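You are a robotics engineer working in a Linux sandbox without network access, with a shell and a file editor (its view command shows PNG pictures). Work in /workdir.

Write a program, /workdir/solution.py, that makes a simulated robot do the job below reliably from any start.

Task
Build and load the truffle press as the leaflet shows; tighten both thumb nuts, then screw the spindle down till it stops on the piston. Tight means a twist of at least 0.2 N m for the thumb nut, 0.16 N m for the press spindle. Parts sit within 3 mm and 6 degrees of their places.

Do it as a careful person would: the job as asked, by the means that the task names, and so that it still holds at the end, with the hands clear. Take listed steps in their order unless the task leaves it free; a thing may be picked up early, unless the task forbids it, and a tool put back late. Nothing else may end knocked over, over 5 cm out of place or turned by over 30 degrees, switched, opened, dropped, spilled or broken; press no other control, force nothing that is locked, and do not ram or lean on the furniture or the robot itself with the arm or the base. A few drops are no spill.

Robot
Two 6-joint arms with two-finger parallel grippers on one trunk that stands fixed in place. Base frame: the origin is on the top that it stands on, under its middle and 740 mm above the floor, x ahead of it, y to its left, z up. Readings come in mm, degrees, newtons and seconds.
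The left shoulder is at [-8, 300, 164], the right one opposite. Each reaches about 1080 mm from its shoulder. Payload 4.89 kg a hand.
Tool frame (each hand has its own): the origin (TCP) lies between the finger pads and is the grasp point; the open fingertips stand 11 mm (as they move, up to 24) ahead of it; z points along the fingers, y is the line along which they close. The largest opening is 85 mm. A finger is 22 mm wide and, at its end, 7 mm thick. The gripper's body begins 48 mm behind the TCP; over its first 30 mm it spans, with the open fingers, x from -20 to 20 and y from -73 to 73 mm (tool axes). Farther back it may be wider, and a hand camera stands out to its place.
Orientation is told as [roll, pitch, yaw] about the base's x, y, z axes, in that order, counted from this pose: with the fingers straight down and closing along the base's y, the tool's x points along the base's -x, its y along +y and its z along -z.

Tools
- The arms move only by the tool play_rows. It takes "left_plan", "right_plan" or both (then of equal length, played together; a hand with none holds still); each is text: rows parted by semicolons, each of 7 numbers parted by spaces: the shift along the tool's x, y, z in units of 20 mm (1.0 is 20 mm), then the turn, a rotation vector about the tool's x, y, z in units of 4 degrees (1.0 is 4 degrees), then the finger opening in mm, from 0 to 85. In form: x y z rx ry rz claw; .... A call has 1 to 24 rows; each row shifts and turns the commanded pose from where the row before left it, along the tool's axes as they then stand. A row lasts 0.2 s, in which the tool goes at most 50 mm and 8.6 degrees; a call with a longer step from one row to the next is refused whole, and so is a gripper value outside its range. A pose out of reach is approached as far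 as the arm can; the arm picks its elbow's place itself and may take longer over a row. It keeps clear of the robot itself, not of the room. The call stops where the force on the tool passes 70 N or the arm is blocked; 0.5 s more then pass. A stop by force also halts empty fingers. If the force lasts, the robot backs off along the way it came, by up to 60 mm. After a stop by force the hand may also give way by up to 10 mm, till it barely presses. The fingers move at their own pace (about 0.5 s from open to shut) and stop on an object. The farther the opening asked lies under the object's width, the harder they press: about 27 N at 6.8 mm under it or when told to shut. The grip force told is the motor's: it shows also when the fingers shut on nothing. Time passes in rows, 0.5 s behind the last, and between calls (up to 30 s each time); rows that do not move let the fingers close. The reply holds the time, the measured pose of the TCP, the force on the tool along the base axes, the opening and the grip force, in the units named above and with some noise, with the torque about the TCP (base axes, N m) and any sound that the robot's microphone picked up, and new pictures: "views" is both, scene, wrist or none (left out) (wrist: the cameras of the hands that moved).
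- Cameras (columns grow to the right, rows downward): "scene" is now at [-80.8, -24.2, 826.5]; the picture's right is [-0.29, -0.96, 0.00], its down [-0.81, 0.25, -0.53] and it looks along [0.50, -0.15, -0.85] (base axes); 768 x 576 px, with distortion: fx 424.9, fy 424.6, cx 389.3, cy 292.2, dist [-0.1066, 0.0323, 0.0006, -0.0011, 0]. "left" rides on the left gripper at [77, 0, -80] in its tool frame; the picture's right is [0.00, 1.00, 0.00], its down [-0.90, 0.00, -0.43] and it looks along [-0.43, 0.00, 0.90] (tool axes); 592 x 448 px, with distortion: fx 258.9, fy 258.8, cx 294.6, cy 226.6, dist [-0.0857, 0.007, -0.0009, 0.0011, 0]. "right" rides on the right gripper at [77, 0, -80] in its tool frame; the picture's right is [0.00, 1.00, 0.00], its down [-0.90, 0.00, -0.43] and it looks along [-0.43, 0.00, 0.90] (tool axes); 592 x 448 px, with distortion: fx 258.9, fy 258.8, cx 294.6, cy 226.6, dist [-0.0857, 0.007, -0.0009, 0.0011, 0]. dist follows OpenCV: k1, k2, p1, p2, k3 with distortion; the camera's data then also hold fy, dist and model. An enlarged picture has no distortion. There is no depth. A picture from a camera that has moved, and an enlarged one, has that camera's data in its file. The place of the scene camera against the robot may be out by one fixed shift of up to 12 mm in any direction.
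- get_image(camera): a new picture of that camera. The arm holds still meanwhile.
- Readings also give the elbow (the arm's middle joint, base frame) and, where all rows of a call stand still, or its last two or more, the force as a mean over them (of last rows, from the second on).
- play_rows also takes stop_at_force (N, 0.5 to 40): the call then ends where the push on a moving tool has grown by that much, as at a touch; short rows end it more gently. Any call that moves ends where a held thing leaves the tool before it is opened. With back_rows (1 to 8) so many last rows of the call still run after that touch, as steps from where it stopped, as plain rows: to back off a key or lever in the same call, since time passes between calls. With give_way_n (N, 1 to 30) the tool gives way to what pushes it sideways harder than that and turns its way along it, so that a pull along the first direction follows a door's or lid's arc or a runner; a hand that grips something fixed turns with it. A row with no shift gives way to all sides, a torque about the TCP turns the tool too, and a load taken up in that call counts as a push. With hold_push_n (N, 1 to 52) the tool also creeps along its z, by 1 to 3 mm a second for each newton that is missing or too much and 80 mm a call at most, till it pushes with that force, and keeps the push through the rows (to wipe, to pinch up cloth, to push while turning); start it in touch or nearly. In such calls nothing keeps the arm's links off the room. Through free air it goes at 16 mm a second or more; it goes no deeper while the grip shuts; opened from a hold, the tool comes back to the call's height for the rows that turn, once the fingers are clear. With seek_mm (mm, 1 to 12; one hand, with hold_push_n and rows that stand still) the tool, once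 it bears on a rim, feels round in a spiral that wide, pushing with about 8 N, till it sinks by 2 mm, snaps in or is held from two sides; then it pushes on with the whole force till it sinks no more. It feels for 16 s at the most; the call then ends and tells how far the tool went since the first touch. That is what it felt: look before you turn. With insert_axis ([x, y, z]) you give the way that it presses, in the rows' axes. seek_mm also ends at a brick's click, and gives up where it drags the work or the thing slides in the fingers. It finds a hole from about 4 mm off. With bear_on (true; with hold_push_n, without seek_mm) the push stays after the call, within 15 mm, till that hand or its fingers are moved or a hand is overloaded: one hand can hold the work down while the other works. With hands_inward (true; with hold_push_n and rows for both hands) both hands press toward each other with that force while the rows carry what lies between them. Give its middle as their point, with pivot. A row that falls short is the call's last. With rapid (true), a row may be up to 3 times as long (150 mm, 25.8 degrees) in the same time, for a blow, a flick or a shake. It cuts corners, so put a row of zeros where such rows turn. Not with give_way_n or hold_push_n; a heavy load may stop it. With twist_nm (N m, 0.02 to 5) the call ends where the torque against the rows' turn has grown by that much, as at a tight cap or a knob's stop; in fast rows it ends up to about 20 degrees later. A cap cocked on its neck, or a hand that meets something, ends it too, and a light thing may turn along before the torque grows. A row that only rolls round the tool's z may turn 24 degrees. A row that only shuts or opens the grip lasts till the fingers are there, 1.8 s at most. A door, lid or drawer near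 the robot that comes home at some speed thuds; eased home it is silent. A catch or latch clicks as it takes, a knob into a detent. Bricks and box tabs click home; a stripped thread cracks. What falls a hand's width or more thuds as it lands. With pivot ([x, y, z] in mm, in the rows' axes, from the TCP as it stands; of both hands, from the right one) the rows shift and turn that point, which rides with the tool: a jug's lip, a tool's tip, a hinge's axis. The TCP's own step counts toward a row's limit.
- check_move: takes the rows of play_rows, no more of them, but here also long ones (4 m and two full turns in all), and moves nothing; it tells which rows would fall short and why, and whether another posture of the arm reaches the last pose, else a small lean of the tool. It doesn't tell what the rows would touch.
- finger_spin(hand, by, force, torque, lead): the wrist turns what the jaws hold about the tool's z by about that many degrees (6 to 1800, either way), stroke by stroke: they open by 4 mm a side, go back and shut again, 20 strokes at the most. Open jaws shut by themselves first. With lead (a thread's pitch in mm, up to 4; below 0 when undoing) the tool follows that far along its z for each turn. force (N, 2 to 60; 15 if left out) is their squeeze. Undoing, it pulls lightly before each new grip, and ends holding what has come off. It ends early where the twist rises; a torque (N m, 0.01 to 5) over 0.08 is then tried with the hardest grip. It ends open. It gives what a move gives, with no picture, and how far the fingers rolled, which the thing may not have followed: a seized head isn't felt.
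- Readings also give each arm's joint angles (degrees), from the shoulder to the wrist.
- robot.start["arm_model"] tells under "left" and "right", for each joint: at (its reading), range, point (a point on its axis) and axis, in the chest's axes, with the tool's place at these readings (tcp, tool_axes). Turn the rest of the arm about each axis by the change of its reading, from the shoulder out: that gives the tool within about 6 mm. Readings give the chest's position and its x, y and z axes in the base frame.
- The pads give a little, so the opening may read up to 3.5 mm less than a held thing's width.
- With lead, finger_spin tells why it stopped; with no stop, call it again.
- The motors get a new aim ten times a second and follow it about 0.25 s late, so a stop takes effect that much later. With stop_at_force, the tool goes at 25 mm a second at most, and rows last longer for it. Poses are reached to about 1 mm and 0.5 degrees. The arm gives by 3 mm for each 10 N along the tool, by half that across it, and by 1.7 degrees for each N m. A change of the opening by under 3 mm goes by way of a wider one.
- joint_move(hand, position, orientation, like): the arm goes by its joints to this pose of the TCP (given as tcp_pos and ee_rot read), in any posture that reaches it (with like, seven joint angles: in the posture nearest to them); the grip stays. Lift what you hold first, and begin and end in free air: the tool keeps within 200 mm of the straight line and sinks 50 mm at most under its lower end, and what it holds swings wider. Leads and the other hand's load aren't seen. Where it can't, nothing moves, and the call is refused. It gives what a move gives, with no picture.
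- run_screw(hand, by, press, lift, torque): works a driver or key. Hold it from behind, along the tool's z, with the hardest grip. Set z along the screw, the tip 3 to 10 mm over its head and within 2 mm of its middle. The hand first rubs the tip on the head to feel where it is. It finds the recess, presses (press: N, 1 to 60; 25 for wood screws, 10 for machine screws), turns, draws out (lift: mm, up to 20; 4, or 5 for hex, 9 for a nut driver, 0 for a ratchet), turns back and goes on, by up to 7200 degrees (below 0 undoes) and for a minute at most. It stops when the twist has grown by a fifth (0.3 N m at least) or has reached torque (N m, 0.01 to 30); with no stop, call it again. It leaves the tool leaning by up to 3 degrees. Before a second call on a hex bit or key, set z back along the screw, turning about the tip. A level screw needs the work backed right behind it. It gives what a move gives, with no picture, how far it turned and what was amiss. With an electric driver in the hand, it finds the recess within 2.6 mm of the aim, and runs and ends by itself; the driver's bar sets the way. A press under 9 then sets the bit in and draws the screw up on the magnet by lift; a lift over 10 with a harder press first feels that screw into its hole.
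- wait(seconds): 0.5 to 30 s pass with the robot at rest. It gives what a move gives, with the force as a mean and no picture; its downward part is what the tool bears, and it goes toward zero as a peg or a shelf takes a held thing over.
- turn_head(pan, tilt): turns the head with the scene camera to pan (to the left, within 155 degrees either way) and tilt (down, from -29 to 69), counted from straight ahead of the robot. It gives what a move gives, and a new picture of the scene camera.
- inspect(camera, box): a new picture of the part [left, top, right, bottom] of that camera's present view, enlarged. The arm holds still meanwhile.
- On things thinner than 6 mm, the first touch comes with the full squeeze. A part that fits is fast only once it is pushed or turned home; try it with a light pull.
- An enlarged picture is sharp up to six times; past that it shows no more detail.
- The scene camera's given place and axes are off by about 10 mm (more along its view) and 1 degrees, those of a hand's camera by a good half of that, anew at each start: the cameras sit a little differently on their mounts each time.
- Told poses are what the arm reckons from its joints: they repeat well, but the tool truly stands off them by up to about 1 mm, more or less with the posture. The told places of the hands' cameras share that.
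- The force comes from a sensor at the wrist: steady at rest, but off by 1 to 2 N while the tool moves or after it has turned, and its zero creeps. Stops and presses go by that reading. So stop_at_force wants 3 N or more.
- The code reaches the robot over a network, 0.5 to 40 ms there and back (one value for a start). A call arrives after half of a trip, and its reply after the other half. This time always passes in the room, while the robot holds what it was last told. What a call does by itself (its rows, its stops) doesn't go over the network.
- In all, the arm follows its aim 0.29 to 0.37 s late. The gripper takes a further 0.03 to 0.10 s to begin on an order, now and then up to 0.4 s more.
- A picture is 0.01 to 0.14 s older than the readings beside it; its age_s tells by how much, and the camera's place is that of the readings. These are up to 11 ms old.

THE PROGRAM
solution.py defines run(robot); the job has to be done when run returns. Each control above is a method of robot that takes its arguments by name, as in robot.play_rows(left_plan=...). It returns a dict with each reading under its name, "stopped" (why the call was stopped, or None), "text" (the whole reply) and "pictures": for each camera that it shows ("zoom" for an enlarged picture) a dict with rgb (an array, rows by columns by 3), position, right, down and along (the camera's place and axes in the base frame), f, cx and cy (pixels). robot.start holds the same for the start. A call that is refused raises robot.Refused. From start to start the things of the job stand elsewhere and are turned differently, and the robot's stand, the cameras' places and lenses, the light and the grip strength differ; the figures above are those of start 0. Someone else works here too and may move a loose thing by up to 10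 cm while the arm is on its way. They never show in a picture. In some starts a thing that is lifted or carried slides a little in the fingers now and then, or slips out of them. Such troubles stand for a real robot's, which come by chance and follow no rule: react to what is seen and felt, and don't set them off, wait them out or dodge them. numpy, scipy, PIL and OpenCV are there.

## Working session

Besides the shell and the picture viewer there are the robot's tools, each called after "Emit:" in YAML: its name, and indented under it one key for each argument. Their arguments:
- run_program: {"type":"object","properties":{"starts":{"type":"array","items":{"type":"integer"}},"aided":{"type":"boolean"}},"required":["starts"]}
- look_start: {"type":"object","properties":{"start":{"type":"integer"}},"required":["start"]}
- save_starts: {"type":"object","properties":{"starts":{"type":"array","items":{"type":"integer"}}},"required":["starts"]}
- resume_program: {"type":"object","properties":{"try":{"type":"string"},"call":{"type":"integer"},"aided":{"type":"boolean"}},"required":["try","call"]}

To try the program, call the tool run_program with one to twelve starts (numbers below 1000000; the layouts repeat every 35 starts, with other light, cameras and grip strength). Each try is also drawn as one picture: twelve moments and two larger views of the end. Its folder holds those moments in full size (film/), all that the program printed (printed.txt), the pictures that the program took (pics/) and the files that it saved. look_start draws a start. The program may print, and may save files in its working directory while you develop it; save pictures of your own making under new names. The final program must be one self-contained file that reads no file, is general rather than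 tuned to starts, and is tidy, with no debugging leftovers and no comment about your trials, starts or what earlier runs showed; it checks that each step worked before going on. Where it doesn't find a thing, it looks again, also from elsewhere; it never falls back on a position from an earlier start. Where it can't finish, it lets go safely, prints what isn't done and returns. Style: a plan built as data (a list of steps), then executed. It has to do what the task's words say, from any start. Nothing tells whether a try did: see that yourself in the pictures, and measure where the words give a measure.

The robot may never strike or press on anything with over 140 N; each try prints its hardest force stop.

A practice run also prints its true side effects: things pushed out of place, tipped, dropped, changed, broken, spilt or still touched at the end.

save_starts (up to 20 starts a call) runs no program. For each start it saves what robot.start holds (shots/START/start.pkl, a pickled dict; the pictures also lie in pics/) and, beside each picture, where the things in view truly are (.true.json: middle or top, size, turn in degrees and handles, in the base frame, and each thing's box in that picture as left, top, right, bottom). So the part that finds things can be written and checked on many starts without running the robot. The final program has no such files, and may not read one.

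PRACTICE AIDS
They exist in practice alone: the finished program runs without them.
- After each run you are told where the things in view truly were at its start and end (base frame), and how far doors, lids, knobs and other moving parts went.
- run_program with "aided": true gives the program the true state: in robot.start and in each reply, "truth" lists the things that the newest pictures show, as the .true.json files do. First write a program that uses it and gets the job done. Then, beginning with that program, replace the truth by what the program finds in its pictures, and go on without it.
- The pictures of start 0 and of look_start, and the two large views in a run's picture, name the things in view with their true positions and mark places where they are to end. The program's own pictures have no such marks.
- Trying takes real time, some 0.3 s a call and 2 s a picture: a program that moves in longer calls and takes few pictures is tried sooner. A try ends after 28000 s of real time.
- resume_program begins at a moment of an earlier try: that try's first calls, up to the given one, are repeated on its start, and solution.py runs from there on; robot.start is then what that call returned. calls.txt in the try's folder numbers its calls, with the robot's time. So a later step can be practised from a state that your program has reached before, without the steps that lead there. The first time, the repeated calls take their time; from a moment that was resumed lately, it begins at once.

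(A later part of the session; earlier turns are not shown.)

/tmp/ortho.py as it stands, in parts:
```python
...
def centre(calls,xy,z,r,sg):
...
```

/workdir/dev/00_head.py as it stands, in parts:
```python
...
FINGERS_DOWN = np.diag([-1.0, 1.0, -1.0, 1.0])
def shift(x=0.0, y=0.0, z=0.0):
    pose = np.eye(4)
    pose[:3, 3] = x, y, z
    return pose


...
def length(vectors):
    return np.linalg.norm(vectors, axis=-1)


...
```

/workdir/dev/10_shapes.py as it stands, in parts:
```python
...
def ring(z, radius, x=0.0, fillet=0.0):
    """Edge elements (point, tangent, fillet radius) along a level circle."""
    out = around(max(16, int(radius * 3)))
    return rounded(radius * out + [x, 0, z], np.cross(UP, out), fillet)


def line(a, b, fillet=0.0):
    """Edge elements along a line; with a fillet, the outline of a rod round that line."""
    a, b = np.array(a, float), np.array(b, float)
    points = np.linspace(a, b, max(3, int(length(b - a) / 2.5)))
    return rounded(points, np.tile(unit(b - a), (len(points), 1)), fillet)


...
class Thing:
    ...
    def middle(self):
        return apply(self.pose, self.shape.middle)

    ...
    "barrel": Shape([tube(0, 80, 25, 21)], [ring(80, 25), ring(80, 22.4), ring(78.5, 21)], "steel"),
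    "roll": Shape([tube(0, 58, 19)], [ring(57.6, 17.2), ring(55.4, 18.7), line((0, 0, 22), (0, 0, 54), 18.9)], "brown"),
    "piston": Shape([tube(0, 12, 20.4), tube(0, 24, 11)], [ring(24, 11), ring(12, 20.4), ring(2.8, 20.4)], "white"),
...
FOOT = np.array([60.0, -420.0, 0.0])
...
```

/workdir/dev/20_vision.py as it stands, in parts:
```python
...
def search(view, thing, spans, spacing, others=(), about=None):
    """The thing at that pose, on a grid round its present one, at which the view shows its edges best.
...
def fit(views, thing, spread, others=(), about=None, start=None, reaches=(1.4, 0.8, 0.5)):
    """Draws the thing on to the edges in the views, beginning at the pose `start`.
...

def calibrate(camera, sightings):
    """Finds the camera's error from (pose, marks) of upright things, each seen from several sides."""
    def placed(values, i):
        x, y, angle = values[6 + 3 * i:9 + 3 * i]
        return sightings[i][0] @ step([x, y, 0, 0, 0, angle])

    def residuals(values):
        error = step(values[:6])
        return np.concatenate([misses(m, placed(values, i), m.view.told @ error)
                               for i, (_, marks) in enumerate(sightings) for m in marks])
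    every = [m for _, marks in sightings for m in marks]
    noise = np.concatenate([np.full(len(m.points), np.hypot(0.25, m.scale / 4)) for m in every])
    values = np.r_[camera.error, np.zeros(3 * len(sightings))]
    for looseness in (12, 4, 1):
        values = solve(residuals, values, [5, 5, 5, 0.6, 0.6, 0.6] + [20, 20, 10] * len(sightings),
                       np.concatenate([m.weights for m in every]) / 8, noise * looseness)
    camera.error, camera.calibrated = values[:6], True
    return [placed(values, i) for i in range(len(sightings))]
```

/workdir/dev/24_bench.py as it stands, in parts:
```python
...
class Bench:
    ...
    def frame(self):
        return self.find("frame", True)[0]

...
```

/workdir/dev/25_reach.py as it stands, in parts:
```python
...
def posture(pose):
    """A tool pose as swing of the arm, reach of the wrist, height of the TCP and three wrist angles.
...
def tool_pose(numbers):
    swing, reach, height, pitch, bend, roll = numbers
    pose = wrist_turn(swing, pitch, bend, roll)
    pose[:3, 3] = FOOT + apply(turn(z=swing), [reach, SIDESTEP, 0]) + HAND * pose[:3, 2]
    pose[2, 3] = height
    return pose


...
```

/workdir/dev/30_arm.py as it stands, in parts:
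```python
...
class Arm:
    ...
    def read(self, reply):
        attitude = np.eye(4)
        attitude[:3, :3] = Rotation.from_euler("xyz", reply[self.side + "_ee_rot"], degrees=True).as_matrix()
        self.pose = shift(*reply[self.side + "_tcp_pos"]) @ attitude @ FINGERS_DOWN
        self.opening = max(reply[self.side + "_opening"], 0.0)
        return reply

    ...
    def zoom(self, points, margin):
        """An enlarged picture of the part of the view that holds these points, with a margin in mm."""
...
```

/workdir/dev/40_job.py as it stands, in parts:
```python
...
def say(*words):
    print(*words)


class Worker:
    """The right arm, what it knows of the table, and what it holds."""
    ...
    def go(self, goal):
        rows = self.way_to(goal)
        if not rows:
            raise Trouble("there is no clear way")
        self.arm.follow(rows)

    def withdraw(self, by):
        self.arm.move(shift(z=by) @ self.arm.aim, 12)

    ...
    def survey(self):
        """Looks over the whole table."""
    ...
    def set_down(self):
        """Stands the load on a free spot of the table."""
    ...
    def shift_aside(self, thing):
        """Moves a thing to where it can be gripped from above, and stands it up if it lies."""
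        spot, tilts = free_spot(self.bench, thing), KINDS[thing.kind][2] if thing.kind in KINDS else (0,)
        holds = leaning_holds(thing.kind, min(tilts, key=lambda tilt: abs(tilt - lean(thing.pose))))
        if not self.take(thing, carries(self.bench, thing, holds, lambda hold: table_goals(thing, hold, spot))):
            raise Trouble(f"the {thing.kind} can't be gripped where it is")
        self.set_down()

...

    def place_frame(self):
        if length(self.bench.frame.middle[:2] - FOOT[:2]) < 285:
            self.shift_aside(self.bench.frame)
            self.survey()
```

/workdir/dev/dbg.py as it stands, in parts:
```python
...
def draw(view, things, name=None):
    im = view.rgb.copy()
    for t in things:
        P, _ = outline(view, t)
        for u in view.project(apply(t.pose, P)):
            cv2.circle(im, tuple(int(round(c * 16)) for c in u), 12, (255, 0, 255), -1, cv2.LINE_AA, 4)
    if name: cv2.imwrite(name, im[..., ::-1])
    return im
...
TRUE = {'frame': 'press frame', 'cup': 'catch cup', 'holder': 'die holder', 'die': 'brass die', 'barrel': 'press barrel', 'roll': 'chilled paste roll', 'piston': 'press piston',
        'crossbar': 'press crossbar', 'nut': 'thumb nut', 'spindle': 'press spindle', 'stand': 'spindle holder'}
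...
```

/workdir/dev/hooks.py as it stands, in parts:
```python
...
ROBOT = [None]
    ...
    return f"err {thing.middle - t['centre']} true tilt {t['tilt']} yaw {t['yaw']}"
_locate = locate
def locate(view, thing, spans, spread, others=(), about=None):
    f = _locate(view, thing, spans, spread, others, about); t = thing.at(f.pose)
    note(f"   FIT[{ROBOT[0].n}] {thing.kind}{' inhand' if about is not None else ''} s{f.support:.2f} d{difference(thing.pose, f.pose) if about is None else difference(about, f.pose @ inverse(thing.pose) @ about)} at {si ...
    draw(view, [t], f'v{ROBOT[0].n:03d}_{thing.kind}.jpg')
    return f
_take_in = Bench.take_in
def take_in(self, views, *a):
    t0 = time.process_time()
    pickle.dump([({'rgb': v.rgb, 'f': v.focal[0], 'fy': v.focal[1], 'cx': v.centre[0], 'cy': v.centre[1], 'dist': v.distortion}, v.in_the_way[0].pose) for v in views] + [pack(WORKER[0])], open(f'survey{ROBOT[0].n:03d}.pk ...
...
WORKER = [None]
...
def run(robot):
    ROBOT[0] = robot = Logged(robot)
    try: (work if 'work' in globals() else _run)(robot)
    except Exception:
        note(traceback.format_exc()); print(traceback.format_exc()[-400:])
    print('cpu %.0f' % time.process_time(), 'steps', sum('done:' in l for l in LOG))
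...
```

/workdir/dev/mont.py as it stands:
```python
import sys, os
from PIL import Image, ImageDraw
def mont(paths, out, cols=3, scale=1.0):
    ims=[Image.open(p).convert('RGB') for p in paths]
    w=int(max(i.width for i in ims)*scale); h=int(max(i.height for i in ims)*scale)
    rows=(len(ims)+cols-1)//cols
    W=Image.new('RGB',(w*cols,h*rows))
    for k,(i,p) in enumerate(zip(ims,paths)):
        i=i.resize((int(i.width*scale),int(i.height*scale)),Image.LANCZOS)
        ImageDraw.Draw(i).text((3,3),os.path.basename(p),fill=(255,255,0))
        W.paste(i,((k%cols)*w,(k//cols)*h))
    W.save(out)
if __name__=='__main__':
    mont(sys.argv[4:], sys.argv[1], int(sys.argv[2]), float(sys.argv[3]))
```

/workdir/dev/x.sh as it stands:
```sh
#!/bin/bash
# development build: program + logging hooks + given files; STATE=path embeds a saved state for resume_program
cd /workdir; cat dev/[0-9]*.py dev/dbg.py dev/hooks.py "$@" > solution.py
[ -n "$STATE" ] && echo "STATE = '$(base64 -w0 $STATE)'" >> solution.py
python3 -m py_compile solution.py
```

Emit:
run_program:
  starts: [0,4,9]
  aided: true

```text
start 0: the program ran to its end; ended at 170 s after 99 calls; force stops 0; side effects: none; picture: runs/018_start0/film.png
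truly, at the start (base frame, mm): press frame middle [390.0, -255.0, 95.0], turned -90.0 degrees; catch cup middle [151.0, -152.0, 13.0], turned 70.0 degrees; die holder middle [375.0, -77.0, 9.0], turned -14.0 degrees; brass die middle [179.0, -250.0, 8.0], turned -42.0 degrees; press barrel middle [522.0, -171.0, 40.0], turned 106.0 degrees; chilled paste roll middle [482.0, -272.0, 29.0], turned -120.0 degrees; press piston middle [285.0, -214.0, 12.0], turned -15.0 degrees; press crossbar middle [222.0, -376.0, 7.0], turned 51.0 degrees; thumb nut middle [494.0, -511.0, 8.0], turned 49.0 degrees; thumb nut middle [335.0, -498.0, 8.0], turned 156.0 degrees; press spindle middle [362.0, -401.0, 16.0], turned -33.0 degrees; fountain auger middle [450.0, 35.0, 88.0], turned -90.0 degrees; auger holder middle [450.0, 35.0, 30.0], turned -90.0 degrees; small white board middle [523.0, -70.0, 2.0], turned -90.0 degrees; leaflet middle [698.0, -223.0, 133.0], turned -90.0 degrees; fountain tower middle [428.0, 135.0, 70.0], turned -90.0 degrees
truly, at the end (base frame, mm): press frame middle [390.0, -255.0, 95.0], turned -90.0 degrees; catch cup middle [390.0, -254.0, 29.0], turned 150.0 degrees; die holder middle [390.0, -255.0, 65.0], turned -90.0 degrees; brass die middle [204.0, -119.0, 8.0], turned 11.0 degrees; press barrel middle [522.0, -171.0, 40.0], turned 106.0 degrees; chilled paste roll middle [482.0, -272.0, 29.0], turned -120.0 degrees; press piston middle [285.0, -214.0, 12.0], turned -15.0 degrees; press crossbar middle [222.0, -376.0, 7.0], turned 51.0 degrees; thumb nut middle [494.0, -511.0, 8.0], turned 49.0 degrees; thumb nut middle [335.0, -498.0, 8.0], turned 156.0 degrees; press spindle middle [362.0, -401.0, 16.0], turned -33.0 degrees; medium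 fountain tier middle [325.0, 45.0, 15.0], turned -90.0 degrees; fountain auger middle [450.0, 35.0, 88.0], turned -90.0 degrees; fountain base middle [353.0, 270.0, 41.0], turned -90.0 degrees; small fountain tier middle [265.0, 150.0, 13.0], turned -90.0 degrees; auger holder middle [450.0, 35.0, 30.0], turned -90.0 degrees
               ~~~~~~~~~~^^^^^^^^^^^^^^^^^^^^^^^^^^^^^^^^^^
  File "solution.py", line 1248, in bring
    self.arm.follow(rows)
    ~~~~~~~~~~~~~~~^^^^^^
  File "solution.py", line 1086, in follow
    stopped = self.play(poses + poses[-1:] * rest)
  File "solution.py", line 1079, in play
    raise Trouble("what the hand held has slipped out")
<run_path>.Trouble: what the hand held has slipped out

cpu 22 steps 3

start 4: the program ran to its end; ended at 70 s after 41 calls; force stops 0; side effects: none; picture: runs/018_start4/film.png
truly, at the start (base frame, mm): press frame middle [390.0, -255.0, 95.0], turned -90.0 degrees; catch cup middle [235.0, -204.0, 13.0], turned -156.0 degrees; die holder middle [380.0, -91.0, 9.0], turned 10.0 degrees; brass die middle [224.0, -65.0, 8.0], turned 106.0 degrees; press barrel middle [495.0, -346.0, 40.0], turned -49.0 degrees; chilled paste roll middle [610.0, -11.0, 29.0], turned -107.0 degrees; press piston middle [495.0, -232.0, 12.0], turned -102.0 degrees; press crossbar middle [409.0, -493.0, 7.0], turned -4.0 degrees; thumb nut middle [399.0, -434.0, 8.0], turned 101.0 degrees; thumb nut middle [345.0, -367.0, 8.0], turned 104.0 degrees; press spindle middle [279.0, -417.0, 16.0], turned 164.0 degrees; fountain auger middle [450.0, 35.0, 88.0], turned -90.0 degrees; small white board middle [523.0, -70.0, 2.0], turned -90.0 degrees; auger holder middle [450.0, 35.0, 30.0], turned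 -90.0 degrees; leaflet middle [697.0, -267.0, 133.0], turned -89.0 degrees; fountain tower middle [428.0, 135.0, 70.0], turned -90.0 degrees
truly, at the end (base frame, mm): press frame middle [390.0, -255.0, 95.0], turned -90.0 degrees; catch cup middle [164.0, -140.0, 13.0], turned -163.0 degrees; die holder middle [380.0, -91.0, 9.0], turned 10.0 degrees; brass die middle [224.0, -65.0, 8.0], turned 106.0 degrees; press barrel middle [495.0, -346.0, 40.0], turned -49.0 degrees; chilled paste roll middle [610.0, -11.0, 29.0], turned -107.0 degrees; press piston middle [495.0, -232.0, 12.0], turned -102.0 degrees; press crossbar middle [409.0, -493.0, 7.0], turned -4.0 degrees; thumb nut middle [399.0, -434.0, 8.0], turned 101.0 degrees; thumb nut middle [345.0, -367.0, 8.0], turned 104.0 degrees; press spindle middle [279.0, -417.0, 16.0], turned 164.0 degrees; medium fountain tier middle [325.0, 45.0, 15.0], turned -90.0 degrees; spindle holder middle [460.0, -425.0, 20.0], turned -90.0 degrees; small white board middle [523.0, -70.0, 2.0], turned -90.0 degrees; auger holder middle [450.0, 35.0, 30.0], turned -90.0 degrees; fountain auger middle [450.0, 35.0, 88.0], turned -90.0 degrees
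^^^^^^^^^^
  File "solution.py", line 1286, in fetch
    if self.take(thing, [grasp for grasp in options if grasp.cost < patience or kind == "spindle"]):
       ~~~~~~~~~^^^^^^^^^^^^^^^^^^^^^^^^^^^^^^^^^^^^^^^^^^^^^^^^^^^^^^^^^^^^^^^^^^^^^^^^^^^^^^^^^^^
  File "solution.py", line 1238, in take
    raise Trouble(f"the fingers missed the {thing.kind}")
<run_path>.Trouble: the fingers missed the cup

cpu 16 steps 1

start 9: the program ran to its end; ended at 214 s after 133 calls; force stops 0; side effects: none; picture: runs/018_start9/film.png
truly, at the start (base frame, mm): press frame middle [340.0, -255.0, 95.0], turned -90.0 degrees; catch cup middle [160.0, -155.0, 13.0], turned -154.0 degrees; die holder middle [339.0, -94.0, 9.0], turned 9.0 degrees; brass die middle [121.0, -20.0, 8.0], turned -30.0 degrees; press barrel middle [497.0, -187.0, 40.0], turned -86.0 degrees; chilled paste roll middle [476.0, -70.0, 33.0], turned 93.0 degrees; press piston middle [466.0, -276.0, 12.0], turned 133.0 degrees; press crossbar middle [152.0, -293.0, 7.0], turned 116.0 degrees; thumb nut middle [391.0, -487.0, 8.0], turned 4.0 degrees; press spindle middle [389.0, -398.0, 16.0], turned -85.0 degrees; fountain auger middle [400.0, 35.0, 88.0], turned -90.0 degrees; leaflet middle [650.0, -215.0, 133.0], turned -90.0 degrees; small white board middle [474.0, -58.0, 2.0], turned -98.0 degrees; short card divider middle [508.0, -690.0, 15.0], turned -90.0 degrees; short card divider middle [541.0, -690.0, 15.0], turned -90.0 degrees; auger holder middle [400.0, 35.0, 30.0], turned -90.0 degrees
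truly, at the end (base frame, mm): press frame middle [340.0, -255.0, 95.0], turned -90.0 degrees; catch cup middle [341.0, -254.0, 29.0], turned -34.0 degrees; die holder middle [340.0, -254.0, 65.0], turned 90.0 degrees; brass die middle [340.0, -254.0, 68.0], turned -118.0 degrees; press barrel middle [340.0, -253.0, 104.0], turned 4.0 degrees; chilled paste roll middle [340.0, -252.0, 105.0], turned 94.0 degrees; press piston middle [466.0, -276.0, 12.0], turned 133.0 degrees; press crossbar middle [152.0, -293.0, 7.0], turned 116.0 degrees; thumb nut middle [265.0, -406.0, 8.0], turned 166.0 degrees; thumb nut middle [391.0, -487.0, 8.0], turned 4.0 degrees; press spindle middle [389.0, -398.0, 16.0], turned -85.0 degrees; spindle holder middle [410.0, -425.0, 20.0], turned -90.0 degrees; small white board middle [474.0, -58.0, 2.0], turned -98.0 degrees; fountain auger middle [400.0, 35.0, 88.0], turned -90.0 degrees; leaflet middle [650.0, -215.0, 133.0], turned -90.0 degrees; fountain base middle [303.0, 270.0, 41.0], turned -90.0 degrees
~~~~~~~~~~~~~~~~~~~~~~~~~^^^^^^^
  File "solution.py", line 1390, in run
    action(worker, *details)
    ~~~~~~^^^^^^^^^^^^^^^^^^
  File "solution.py", line 1341, in put_in
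    self.confirm(thing, seat, seat.z)
    ~~~~~~~~~~~~^^^^^^^^^^^^^^^^^^^^^
  File "solution.py", line 1335, in confirm
    raise Trouble(f"the {thing.kind} does not sit right")
<run_path>.Trouble: the roll does not sit right

cpu 22 steps 5
```

```bash
cd /workdir; grep -v '^  File\|^    ' runs/018_start0/log.txt | tail -n +18 | cut -c1-260
```

```text
  [39] 67.7 play_r2  [150.6 -151.5 62.4] [0.0 0.2 39.8] F[-1.2 -0.9 1.4] M[0.17 -0.16 -0.06] o78.0 g0.0 
  [40] 70.1 play_r9 {'stop_at_force': 6} [150.5 -151.5 30.3] [0.0 0.1 39.8] F[0.0 0.2 -0.3] M[-0.03 0.0 -0.01] o78.0 g0.1 
  [41] 72.0 play_r2  [150.5 -151.5 30.5] [0.0 0.0 39.8] F[0.3 0.0 -0.3] M[0.02 0.03 -0.01] o55.8 g26.4 
  [44] 77.3 play_r22  [389.7 -254.9 237.5] [0.2 0.1 119.6] F[-1.3 -1.8 -0.2] M[0.35 -0.14 -0.12] o55.8 g26.5 
   FIT[45] cup inhand s0.83 d[ 0.26  0.99 -0.63 -0.02 -0.06  0.  ] at [ 388.88 -255.69  207.78    0.22    0.04  119.6 ] err [-1.14 -0.56  0.78] true tilt 0 yaw 150.0
   FIT[46] frame s0.89 d[-0.31  0.73  0.    0.    0.    0.18] at [ 389.27 -255.24    0.      0.      0.     90.01] err [-0.73 -0.24  0.  ] true tilt 0 yaw -90.0
  [47] 80.0 play_r8  [389.9 -254.1 60.3] [-0.2 0.0 119.6] F[-0.5 -1.6 -0.1] M[0.31 -0.04 -0.12] o55.8 g26.6 
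  [48] 81.5 play_r4  [390.0 -254.2 53.6] [-0.2 0.0 119.6] F[-1.1 -1.3 0.1] M[0.26 -0.13 -0.12] o55.8 g26.5 
  [49] 83.5 play_r8 {'stop_at_force': 8} [390.0 -254.0 46.6] [-0.2 0.0 119.6] F[-0.3 -0.2 1.2] M[-0.01 -0.04 0.01] o55.8 g26.5 stopped in row 8 (right hand): TOUCH; the commanded pose now lies on the row's line, as far along as the tool got
  [50] 84.8 play_r2  [389.9 -254.0 46.6] [-0.2 0.0 119.6] F[-0.6 -0.3 -0.1] M[0.05 -0.08 0.0] o66.7 g0.1 
  [51] 86.8 play_r7  [389.9 -253.9 91.0] [-0.2 0.0 119.6] F[0.3 0.1 -0.4] M[-0.02 0.06 -0.01] o66.7 g0.1 
   FIT[52] cup s0.94 d[ 0.78 -0.1   0.79 -0.05 -0.1   0.  ] at [ 389.38 -254.46   16.79   -0.05   -0.1    90.01] err [-0.63 -0.38  0.79] true tilt 0 yaw 150.0
== [52] t=86.8 done: catch cup in the ring
  [55] 93.3 play_r24  [383.1 -102.5 217.4] [-0.1 0.1 -30.5] F[2.9 3.0 -2.6] M[-0.58 0.34 0.24] o84.6 g0.2 
  [56] 96.2 play_r11  [375.1 -76.6 97.2] [-0.2 -0.1 -54.1] F[2.4 3.7 -3.1] M[-0.7 0.26 0.29] o84.6 g0.0 
   FIT[57] holder s0.96 d[-0.68 -0.31  0.    0.    0.   -0.02] at [376.35 -76.79   0.     0.     0.   165.86] err [1.35 0.21 0.  ] true tilt 0 yaw -14.0
  [58] 97.4 play_r2  [376.5 -76.7 53.8] [-0.2 0.0 -54.1] F[2.8 3.1 -2.3] M[-0.61 0.3 0.29] o84.6 g0.0 
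  [59] 99.9 play_r9 {'stop_at_force': 6} [376.6 -76.7 21.8] [-0.2 -0.1 -54.0] F[-0.4 0.5 -0.8] M[-0.08 -0.06 0.02] o84.6 g0.1 
  [60] 101.4 play_r2  [376.6 -76.8 22.0] [-0.2 -0.1 -54.0] F[0.0 0.1 -0.1] M[-0.06 -0.06 -0.01] o61.6 g26.4 
  [63] 106.5 play_r22  [389.2 -255.5 228.9] [-0.1 0.1 -130.1] F[1.3 1.5 -2.0] M[-0.27 0.17 0.1] o61.2 g24.5 
   FIT[64] holder inhand s0.85 d[ 0.09  0.99 -0.92  0.05  0.04  4.2 ] at [ 390.01 -255.98  207.64    0.03   -0.21   85.7 ] err [ 1.01 -0.02  0.64] true tilt 0 yaw -94.0
   FIT[65] frame s0.73 d[-0.73 -1.1   0.    0.    0.    0.04] at [ 390.38 -255.97    0.      0.      0.     90.05] err [ 0.38 -0.97  0.  ] true tilt 0 yaw -90.0
  [66] 108.0 play_r1  [389.4 -255.4 220.9] [0.1 -0.4 -126.1] F[0.9 2.4 -2.2] M[-0.4 0.11 0.12] o61.2 g25.5 
  [67] 109.5 play_r4  [389.5 -255.3 215.3] [0.0 -0.4 -126.1] F[1.4 1.5 -2.2] M[-0.3 0.17 0.11] o61.2 g25.0 
  [68] 110.9 play_r4  [389.5 -255.3 215.3] [-0.1 0.1 -125.6] F[1.1 1.7 -2.6] M[-0.3 0.11 0.1] o61.2 g25.2 
  [69] 116.4 play_r24 {'stop_at_force': 8} [389.8 -255.0 172.3] [-0.1 0.1 -125.6] F[0.1 -0.3 -0.2] M[0.04 0.02 0.01] o61.2 g25.4 
  [70] 121.9 play_r24 {'stop_at_force': 8} [390.0 -255.1 128.9] [-0.1 0.1 -125.6] F[0.0 -0.1 -1.4] M[0.02 0.01 -0.02] o61.2 g25.1 
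  [71] 127.3 play_r24 {'stop_at_force': 8} [390.2 -255.4 85.3] [-0.1 0.1 -125.6] F[0.3 1.0 -0.9] M[-0.14 0.04 0.0] o61.2 g25.3 
  [72] 129.3 play_r8 {'stop_at_force': 8} [390.6 -255.2 78.1] [-0.1 0.1 -125.6] F[0.0 -0.2 0.3] M[-0.01 -0.02 0.02] o61.2 g25.6 stopped in row 7 (right hand): TOUCH; the commanded pose now lies on the row's line, as far along as the tool got
  [73] 130.6 play_r2  [389.6 -254.7 78.1] [-0.1 0.1 -125.6] F[-0.3 -0.4 -0.1] M[0.05 -0.04 0.0] o72.5 g0.1 
  [74] 132.7 play_r7  [389.5 -255.6 123.1] [-0.1 0.1 -125.6] F[-0.8 -0.4 -0.4] M[0.04 -0.11 -0.02] o72.9 g0.0 
   FIT[75] holder s0.87 d[ 0.29 -0.75  0.88  0.19 -0.02  0.08] at [ 391.13 -255.68   56.88    0.19   -0.02   90.13] err [ 1.16 -0.68  0.88] true tilt 0 yaw -90.0
== [75] t=132.7 done: die holder over the posts
  [78] 139.7 play_r24  [178.8 -250.4 202.2] [-0.2 19.7 30.1] F[-3.4 -3.0 0.9] M[0.58 -0.4 -0.31] o55.8 g0.1 
  [79] 141.8 play_r7  [178.8 -250.2 103.0] [-0.3 19.8 30.0] F[-2.9 -2.9 0.6] M[0.56 -0.33 -0.32] o55.8 g0.1 
   FIT[80] die s0.91 d[-0.04  1.04  0.    0.    0.    0.  ] at [ 178.61 -248.66    0.      0.      0.     -0.08] err [-0.39  1.34  0.  ] true tilt 0 yaw -42.0
  [81] 143.0 play_r2  [178.6 -249.1 60.2] [-0.3 19.9 29.9] F[-3.8 -3.6 0.4] M[0.63 -0.45 -0.32] o55.8 g0.1 
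  [82] 145.4 play_r9 {'stop_at_force': 6} [179.8 -248.8 27.9] [-0.3 19.8 30.0] F[0.2 0.2 0.4] M[-0.03 0.01 0.01] o55.8 g0.0 
  [83] 147.4 play_r2  [180.5 -248.4 29.6] [-0.1 19.9 30.1] F[1.4 1.8 6.3] M[-0.12 -0.08 0.0] o32.8 g26.8 
  [86] 151.2 play_r15  [199.9 -129.6 52.7] [-0.4 19.9 90.1] F[-1.4 -0.5 0.0] M[0.17 -0.17 -0.03] o32.8 g27.2 
  [87] 154.1 play_r15 {'stop_at_force': 4} [200.5 -129.8 29.8] [-0.3 19.9 90.1] F[0.3 -0.3 0.3] M[0.06 0.07 -0.01] o32.8 g27.2 stopped in row 12 (right hand): TOUCH; the commanded pose now lies on the row's line, as far along as the tool got
  [88] 155.4 play_r2  [200.6 -129.8 29.8] [0.2 19.8 90.3] F[0.3 -0.3 0.6] M[0.07 0.06 -0.02] o43.3 g0.0 
  [89] 157.4 play_r7  [200.1 -129.7 75.0] [0.2 19.8 90.3] F[0.6 -0.2 0.2] M[0.03 0.09 -0.04] o43.3 g0.0 
  [92] 162.2 play_r19  [199.9 -129.2 107.8] [-0.4 0.1 -0.2] F[2.4 0.7 0.1] M[-0.18 0.3 0.16] o55.4 g0.0 
   FIT[93] die s0.85 d[ 0.5  -0.25  0.    0.    0.    0.  ] at [ 200.5  -130.25    0.      0.      0.      0.  ] err [0.5  0.75 0.  ] true tilt 0 yaw 17.0
  [94] 163.5 play_r2  [200.1 -130.0 65.3] [0.1 0.0 -0.2] F[2.6 0.5 0.7] M[-0.16 0.33 0.18] o55.4 g0.1 
  [95] 165.9 play_r9 {'stop_at_force': 6} [200.6 -130.1 32.7] [0.1 0.0 -0.2] F[0.1 0.1 0.0] M[-0.02 0.02 0.03] o55.4 g0.1 
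  [96] 167.2 play_r2  [200.8 -129.9 32.8] [0.1 0.0 -0.2] F[0.0 0.0 0.0] M[0.0 0.01 0.01] o32.8 g27.0 
  [99] 169.5 play_r24  [201.1 -129.9 237.0] [0.4 -0.3 0.0] F[-0.2 0.3 0.0] M[-0.04 -0.01 -0.01] o0.0 g21.2 stopped in row 8 (right hand): the held thing left the tool; the commanded pose is now the measured one
Traceback (most recent call last):
<run_path>.Trouble: what the hand held has slipped out
```

```bash
cd /workdir; grep -v '^  File\|^    ' runs/018_start4/log.txt | tail -n 11 | cut -c1-300; echo; grep 'FIT\|==\|seek\|TOUCH' runs/018_start9/log.txt | cut -c1-230
```

```text
  [33] 47.2 play_r13  [185.1 -62.0 329.9] [-0.1 -0.2 9.9] F[-0.1 -0.8 -0.2] M[0.12 -0.01 0.03] o85.2 g0.1 
   SURVEY[34] 10 views 13s cam [ 1.33  1.12 -3.65 -0.38  0.   -0.05] frame [ 390 -255   95]; holder [380 -91   9]; piston [ 495 -233   12]; stand [ 460 -425   20]; cup [ 235 -204   13]; barrel [ 494 -347   40]; die [224 -65   8]; crossbar [ 408 -493    7]; roll [609 -13  31]; nut [ 399 -435    8]; n
== [34] t=47.2 done: frame within reach
  [37] 65.0 play_r17  [234.0 -203.7 105.4] [-0.1 0.1 0.5] F[-0.4 -0.2 0.0] M[0.01 -0.05 0.02] o78.0 g0.0 
   FIT[38] cup s0.96 d[0.01 0.37 0.   0.   0.   0.  ] at [ 234.9  -203.43    0.      0.      0.      0.49] err [0.01 0.57 0.  ] true tilt 0 yaw -156.0
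  [39] 66.2 play_r2  [234.3 -203.4 62.4] [-0.2 0.2 0.5] F[0.0 -0.7 -0.1] M[0.1 0.0 0.03] o78.0 g0.0 
  [40] 68.5 play_r9 {'stop_at_force': 6} [234.7 -203.1 30.4] [-0.2 0.1 0.5] F[0.1 0.6 -0.1] M[-0.09 0.02 -0.01] o78.0 g0.0 
  [41] 70.3 play_r2  [234.7 -203.1 30.3] [-0.1 0.1 0.5] F[0.1 0.4 -0.3] M[-0.07 0.01 0.0] o0.0 g30.7 
Traceback (most recent call last):
<run_path>.Trouble: the fingers missed the cup


== [34] t=48.4 done: frame within reach
   FIT[38] cup s0.95 d[ 0.14  0.95  0.    0.    0.   -0.  ] at [ 160.57 -153.96    0.      0.      0.      0.11] err [0.68 1.04 0.  ] true tilt 0 yaw -154.0
   FIT[46] cup inhand s0.78 d[ 0.01  0.89 -0.66  0.16  0.04 -0.  ] at [ 339.01 -255.59  207.3    -0.26    0.24  119.5 ] err [-1.12 -0.47  0.3 ] true tilt 0 yaw -34.0
   FIT[47] frame s0.84 d[-0.1   0.8   0.    0.    0.    0.11] at [ 339.47 -254.83    0.      0.      0.     90.03] err [-0.53  0.17  0.  ] true tilt 0 yaw -90.0
  [51] 85.7 play_r8 {'stop_at_force': 8} [340.7 -254.2 46.4] [0.1 0.1 119.5] F[0.8 1.0 0.3] M[-0.11 0.05 0.01] o55.7 g30.1 stopped in row 7 (right hand): TOUCH; the commanded pose now lies on the row's line, as far along as the to
   FIT[54] cup s0.91 d[ 0.18 -0.5   0.32 -0.03 -0.11  0.  ] at [ 339.97 -254.64   16.32   -0.03   -0.11   90.03] err [-1.04 -0.56  0.32] true tilt 0 yaw -34.0
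== [54] t=88.9 done: catch cup in the ring
   FIT[58] holder s0.95 d[-0.17  0.52  0.    0.    0.    0.02] at [338.56 -93.59   0.     0.     0.     9.27] err [-0.44  0.41  0.  ] true tilt 0 yaw 9.0
   FIT[65] holder inhand s0.90 d[ 0.61  0.86 -0.61  0.2   0.01 -0.29] at [ 338.97 -255.85  207.02   -0.09   -0.19   90.19] err [-1.05 -0.88  0.02] true tilt 0 yaw 90.0
   FIT[66] frame s0.65 d[-0.4   0.04  0.    0.    0.    0.02] at [ 339.43 -255.23    0.      0.      0.     90.05] err [-0.57 -0.23  0.  ] true tilt 0 yaw -90.0
  [72] 126.3 play_r8 {'stop_at_force': 8} [339.6 -254.2 77.9] [0.0 -0.1 129.9] F[0.0 -0.5 1.0] M[-0.03 0.03 -0.02] o61.6 g29.5 stopped in row 8 (right hand): TOUCH; the commanded pose now lies on the row's line, as far along as th
   FIT[75] holder s0.89 d[ 0.06 -0.26  0.38  0.12 -0.07  0.12] at [ 339.69 -255.17   56.38    0.12   -0.07   90.17] err [-0.29 -1.18  0.38] true tilt 0 yaw 90.0
== [75] t=129.6 done: die holder over the posts
   FIT[79] die s0.95 d[ 0.15 -0.66  0.    0.    0.    0.  ] at [121.6  -20.42   0.     0.     0.    -0.07] err [ 0.6  -0.42  0.  ] true tilt 0 yaw -30.0
   FIT[86] die inhand s0.66 d[-2.28  0.8   3.4  -0.09  5.   -0.  ] at [ 339.41 -256.14  203.88    0.19    5.3   120.11] err [-0.94 -0.49 -3.16] true tilt 0 yaw -119.0
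   FIT[87] holder s0.94 d[ 0.69 -0.17  0.    0.    0.    0.12] at [ 339.6  -254.54   56.      0.      0.     90.18] err [-0.4  -0.54  0.  ] true tilt 0 yaw 90.0
   FIT[93] die s0.85 d[ 0.05 -0.22  0.74 -0.04  0.01  0.  ] at [ 339.83 -254.49   60.74   -0.04    0.01   90.18] err [-0.18 -0.49  0.74] true tilt 0 yaw -118.0
== [93] t=155.1 done: die in its holder
   FIT[97] barrel s0.97 d[0.06 0.84 0.   0.   0.   0.  ] at [ 497.49 -185.8     0.      0.      0.     -0.11] err [0.49 1.2  0.  ] true tilt 0 yaw -86.0
   FIT[104] barrel inhand s0.91 d[ 0.33  0.79 -0.27 -0.05 -0.09  0.  ] at [ 338.92 -254.15  206.92   -0.15    0.01   89.8 ] err [-1.19 -0.14 -0.08] true tilt 0 yaw 5.0
   FIT[105] holder s0.97 d[0.15 0.   0.   0.   0.   0.08] at [ 339.6  -254.39   56.      0.      0.     90.25] err [-0.4  -0.39  0.  ] true tilt 0 yaw 90.0
  [108] 178.6 play_r13 {'stop_at_force': 8} [340.0 -253.6 142.5] [-0.2 0.1 89.8] F[0.4 -0.3 -2.1] M[0.05 0.04 0.0] o49.6 g29.7 stopped in row 11 (right hand): TOUCH; the commanded pose now lies on the row's line, as far along as t
   FIT[111] barrel s0.96 d[ 0.46  0.49  0.36 -0.    0.02  0.  ] at [ 339.11 -253.93   64.36   -0.      0.02   90.25] err [-0.89  0.09  0.36] true tilt 0 yaw 5.0
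== [111] t=181.9 done: barrel on the die
   FIT[115] roll s0.68 d[-0.6  -5.18  3.77 -4.31 -0.05  0.  ] at [474.74 -75.34   8.68  -3.63   0.24   0.  ] err [-0.98 -3.5   4.62] true tilt 0 yaw 93.0
   FIT[122] roll inhand s0.48 d[-5.73  0.46  5.17  0.21  6.12  0.  ] at [ 340.2  -255.84  201.76   -0.22    6.12   90.19] err [ 0.08 -1.59 -0.42] true tilt 4 yaw 93.0
   FIT[123] barrel s0.92 d[ 0.63  0.11  0.    0.    0.   -0.  ] at [ 339.49 -253.76   64.      0.      0.     90.25] err [-0.51  0.24  0.  ] true tilt 0 yaw 5.0
   FIT[133] roll s0.78 d[-1.99  0.41  3.41 -0.05  2.3   0.02] at [ 339.09 -255.76   79.41   -0.05    2.3    90.27] err [-0.94 -2.43  3.38] true tilt 0 yaw 94.0
```

```bash
cd /workdir/runs/018_start9; python3 ../../dev/mont.py /tmp/m.png 3 0.7 v086_die.jpg v115_roll.jpg v122_roll.jpg v133_roll.jpg v066_frame.jpg v123_barrel.jpg; ls pics | head -30; python3 -c "
from PIL import Image; print(Image.open('v086_die.jpg').size)"
```

```text
000_left.json
000_left.png
000_right.json
000_right.png
000_scene.json
000_scene.png
003_scene.json
003_scene.png
007_right.json
007_right.png
010_right.json
010_right.png
014_right.json
014_right.png
017_right.json
017_right.png
021_right.json
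021_right.png
026_right.json
026_right.png
030_right.json
030_right.png
033_right.json
033_right.png
037_right.json
037_right.png
040_right.json
040_right.png
045_zoom.json
045_zoom.png
(592, 450)
```

View /tmp/m.png

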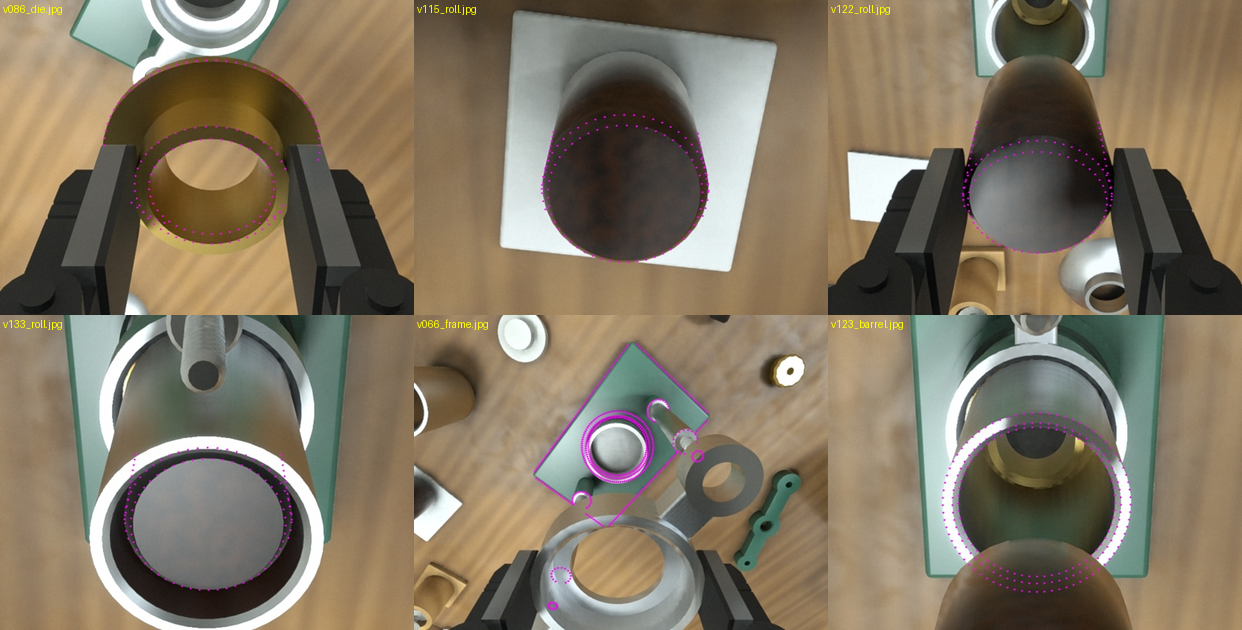

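```bash
cd /workdir
python3 - <<'E'
p='/workdir/dev/20_vision.py'
s=open(p).read()
old=s[s.index('def locate('):s.index('def calibrate')]
new='''def locate(view, thing, spans, spread, others=(), about=None):
    """The better of two fits: from near the thing's pose, and from the best pose within the spans."""
    starts = (search(view, near, np.minimum(spans, (1.7, 1.7, 1.7, 3, 3, 2)), 0.8, others, about)
              for near in (thing, search(view, thing, spans, 1.6, others, about)))
    return max((fit([view], thing, spread, others, about, start.pose) for start in starts), key=lambda found: found.support)


'''
s=s.replace(old,new)
open(p,'w').write(s)

p='/workdir/dev/10_shapes.py'
s=open(p).read()
s=s.replace("[ring(57.6, 17.2), ring(55.4, 18.7), line((0, 0, 22), (0, 0, 54), 18.9)]","[ring(58, 17.7), ring(1.3, 19), line((0, 0, 4), (0, 0, 55), 18.9)]")
open(p,'w').write(s)

p='/workdir/dev/40_job.py'
s=open(p).read()
s=s.replace('''    def place_frame(self):
        if length(self.bench.frame.middle[:2] - FOOT[:2]) < 285:
            self.shift_aside(self.bench.frame)
            self.survey()
''','''    def place_frame(self):
        if length(self.bench.frame.middle[:2] - FOOT[:2]) < 285:
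            self.shift_aside(self.bench.frame)
            self.survey()
        swing, reach, *_ = posture(shift(z=225) @ self.bench.frame.pose @ FINGERS_DOWN)
        views = []
        for roll in np.linspace(-150, 150, 6)[::1 if posture(self.arm.aim)[5] < 0 else -1]:
            self.go(tool_pose([swing, reach, 225, 0, 90, roll]))
            views.append(self.arm.zoom(self.bench.frame.skin, 4))
        self.close_views(views)

    def close_views(self, views):
        pass

    # -------- getting out of trouble

    def recover(self):
        """Frees the hand, backs away and looks over the table again."""
        if self.load and abs(self.arm.opening - self.hold.width) > 4:
            self.load = None
        if self.load:
            self.set_down()
        else:
            self.withdraw(45)
        self.survey()

    def attempt(self, action, details):
        for attempts_left in range(5, -1, -1):
            try:
                return action(self, *details)
            except Trouble as trouble:
                say("trouble:", trouble)
                if not attempts_left:
                    raise
                self.recover()
''')
open(p,'w').write(s)
p='/workdir/dev/90_run.py'
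s=open(p).read()
s=s.replace("        action(worker, *details)\n","        worker.attempt(action, details)\n")
open(p,'w').write(s)
p='/workdir/dev/hooks.py'
s=open(p).read()
s=s.replace('''_locate = locate
''','''def keep_view(v):
    return dict(png=cv2.imencode('.png', v.rgb)[1], pic={'f': v.focal[0], 'fy': v.focal[1], 'cx': v.centre[0], 'cy': v.centre[1], 'dist': v.distortion}, tool=v.in_the_way[0].pose, opening=WORKER[0].arm.opening,
                mount=v.camera.mount, error=v.camera.error.copy())
Worker.close_views = lambda self, views: pickle.dump(([keep_view(v) for v in views], self.bench.frame.pose), open('close.pkl', 'wb'))
_locate = locate
''')
s=s.replace('''    draw(view, [t], f'v{ROBOT[0].n:03d}_{thing.kind}.jpg')
''','''    draw(view, [t], f'v{ROBOT[0].n:03d}_{thing.kind}.jpg')
    with open('fits.pkl', 'ab') as out:
        pickle.dump(dict(n=ROBOT[0].n, view=keep_view(view), kind=thing.kind, pose=thing.pose, spans=spans, spread=spread, others=[(o.kind, o.pose) for o in others], about=about, found=f.pose, support=f.support,
                         truth=[q for q in ROBOT[0].truth if q['name'] == TRUE[thing.kind]]), out)
''')
s=s.replace("print(traceback.format_exc()[-400:])","print(traceback.format_exc()[-150:])")
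open(p,'w').write(s)
E
dev/x.sh
```

```text
(no output)
```

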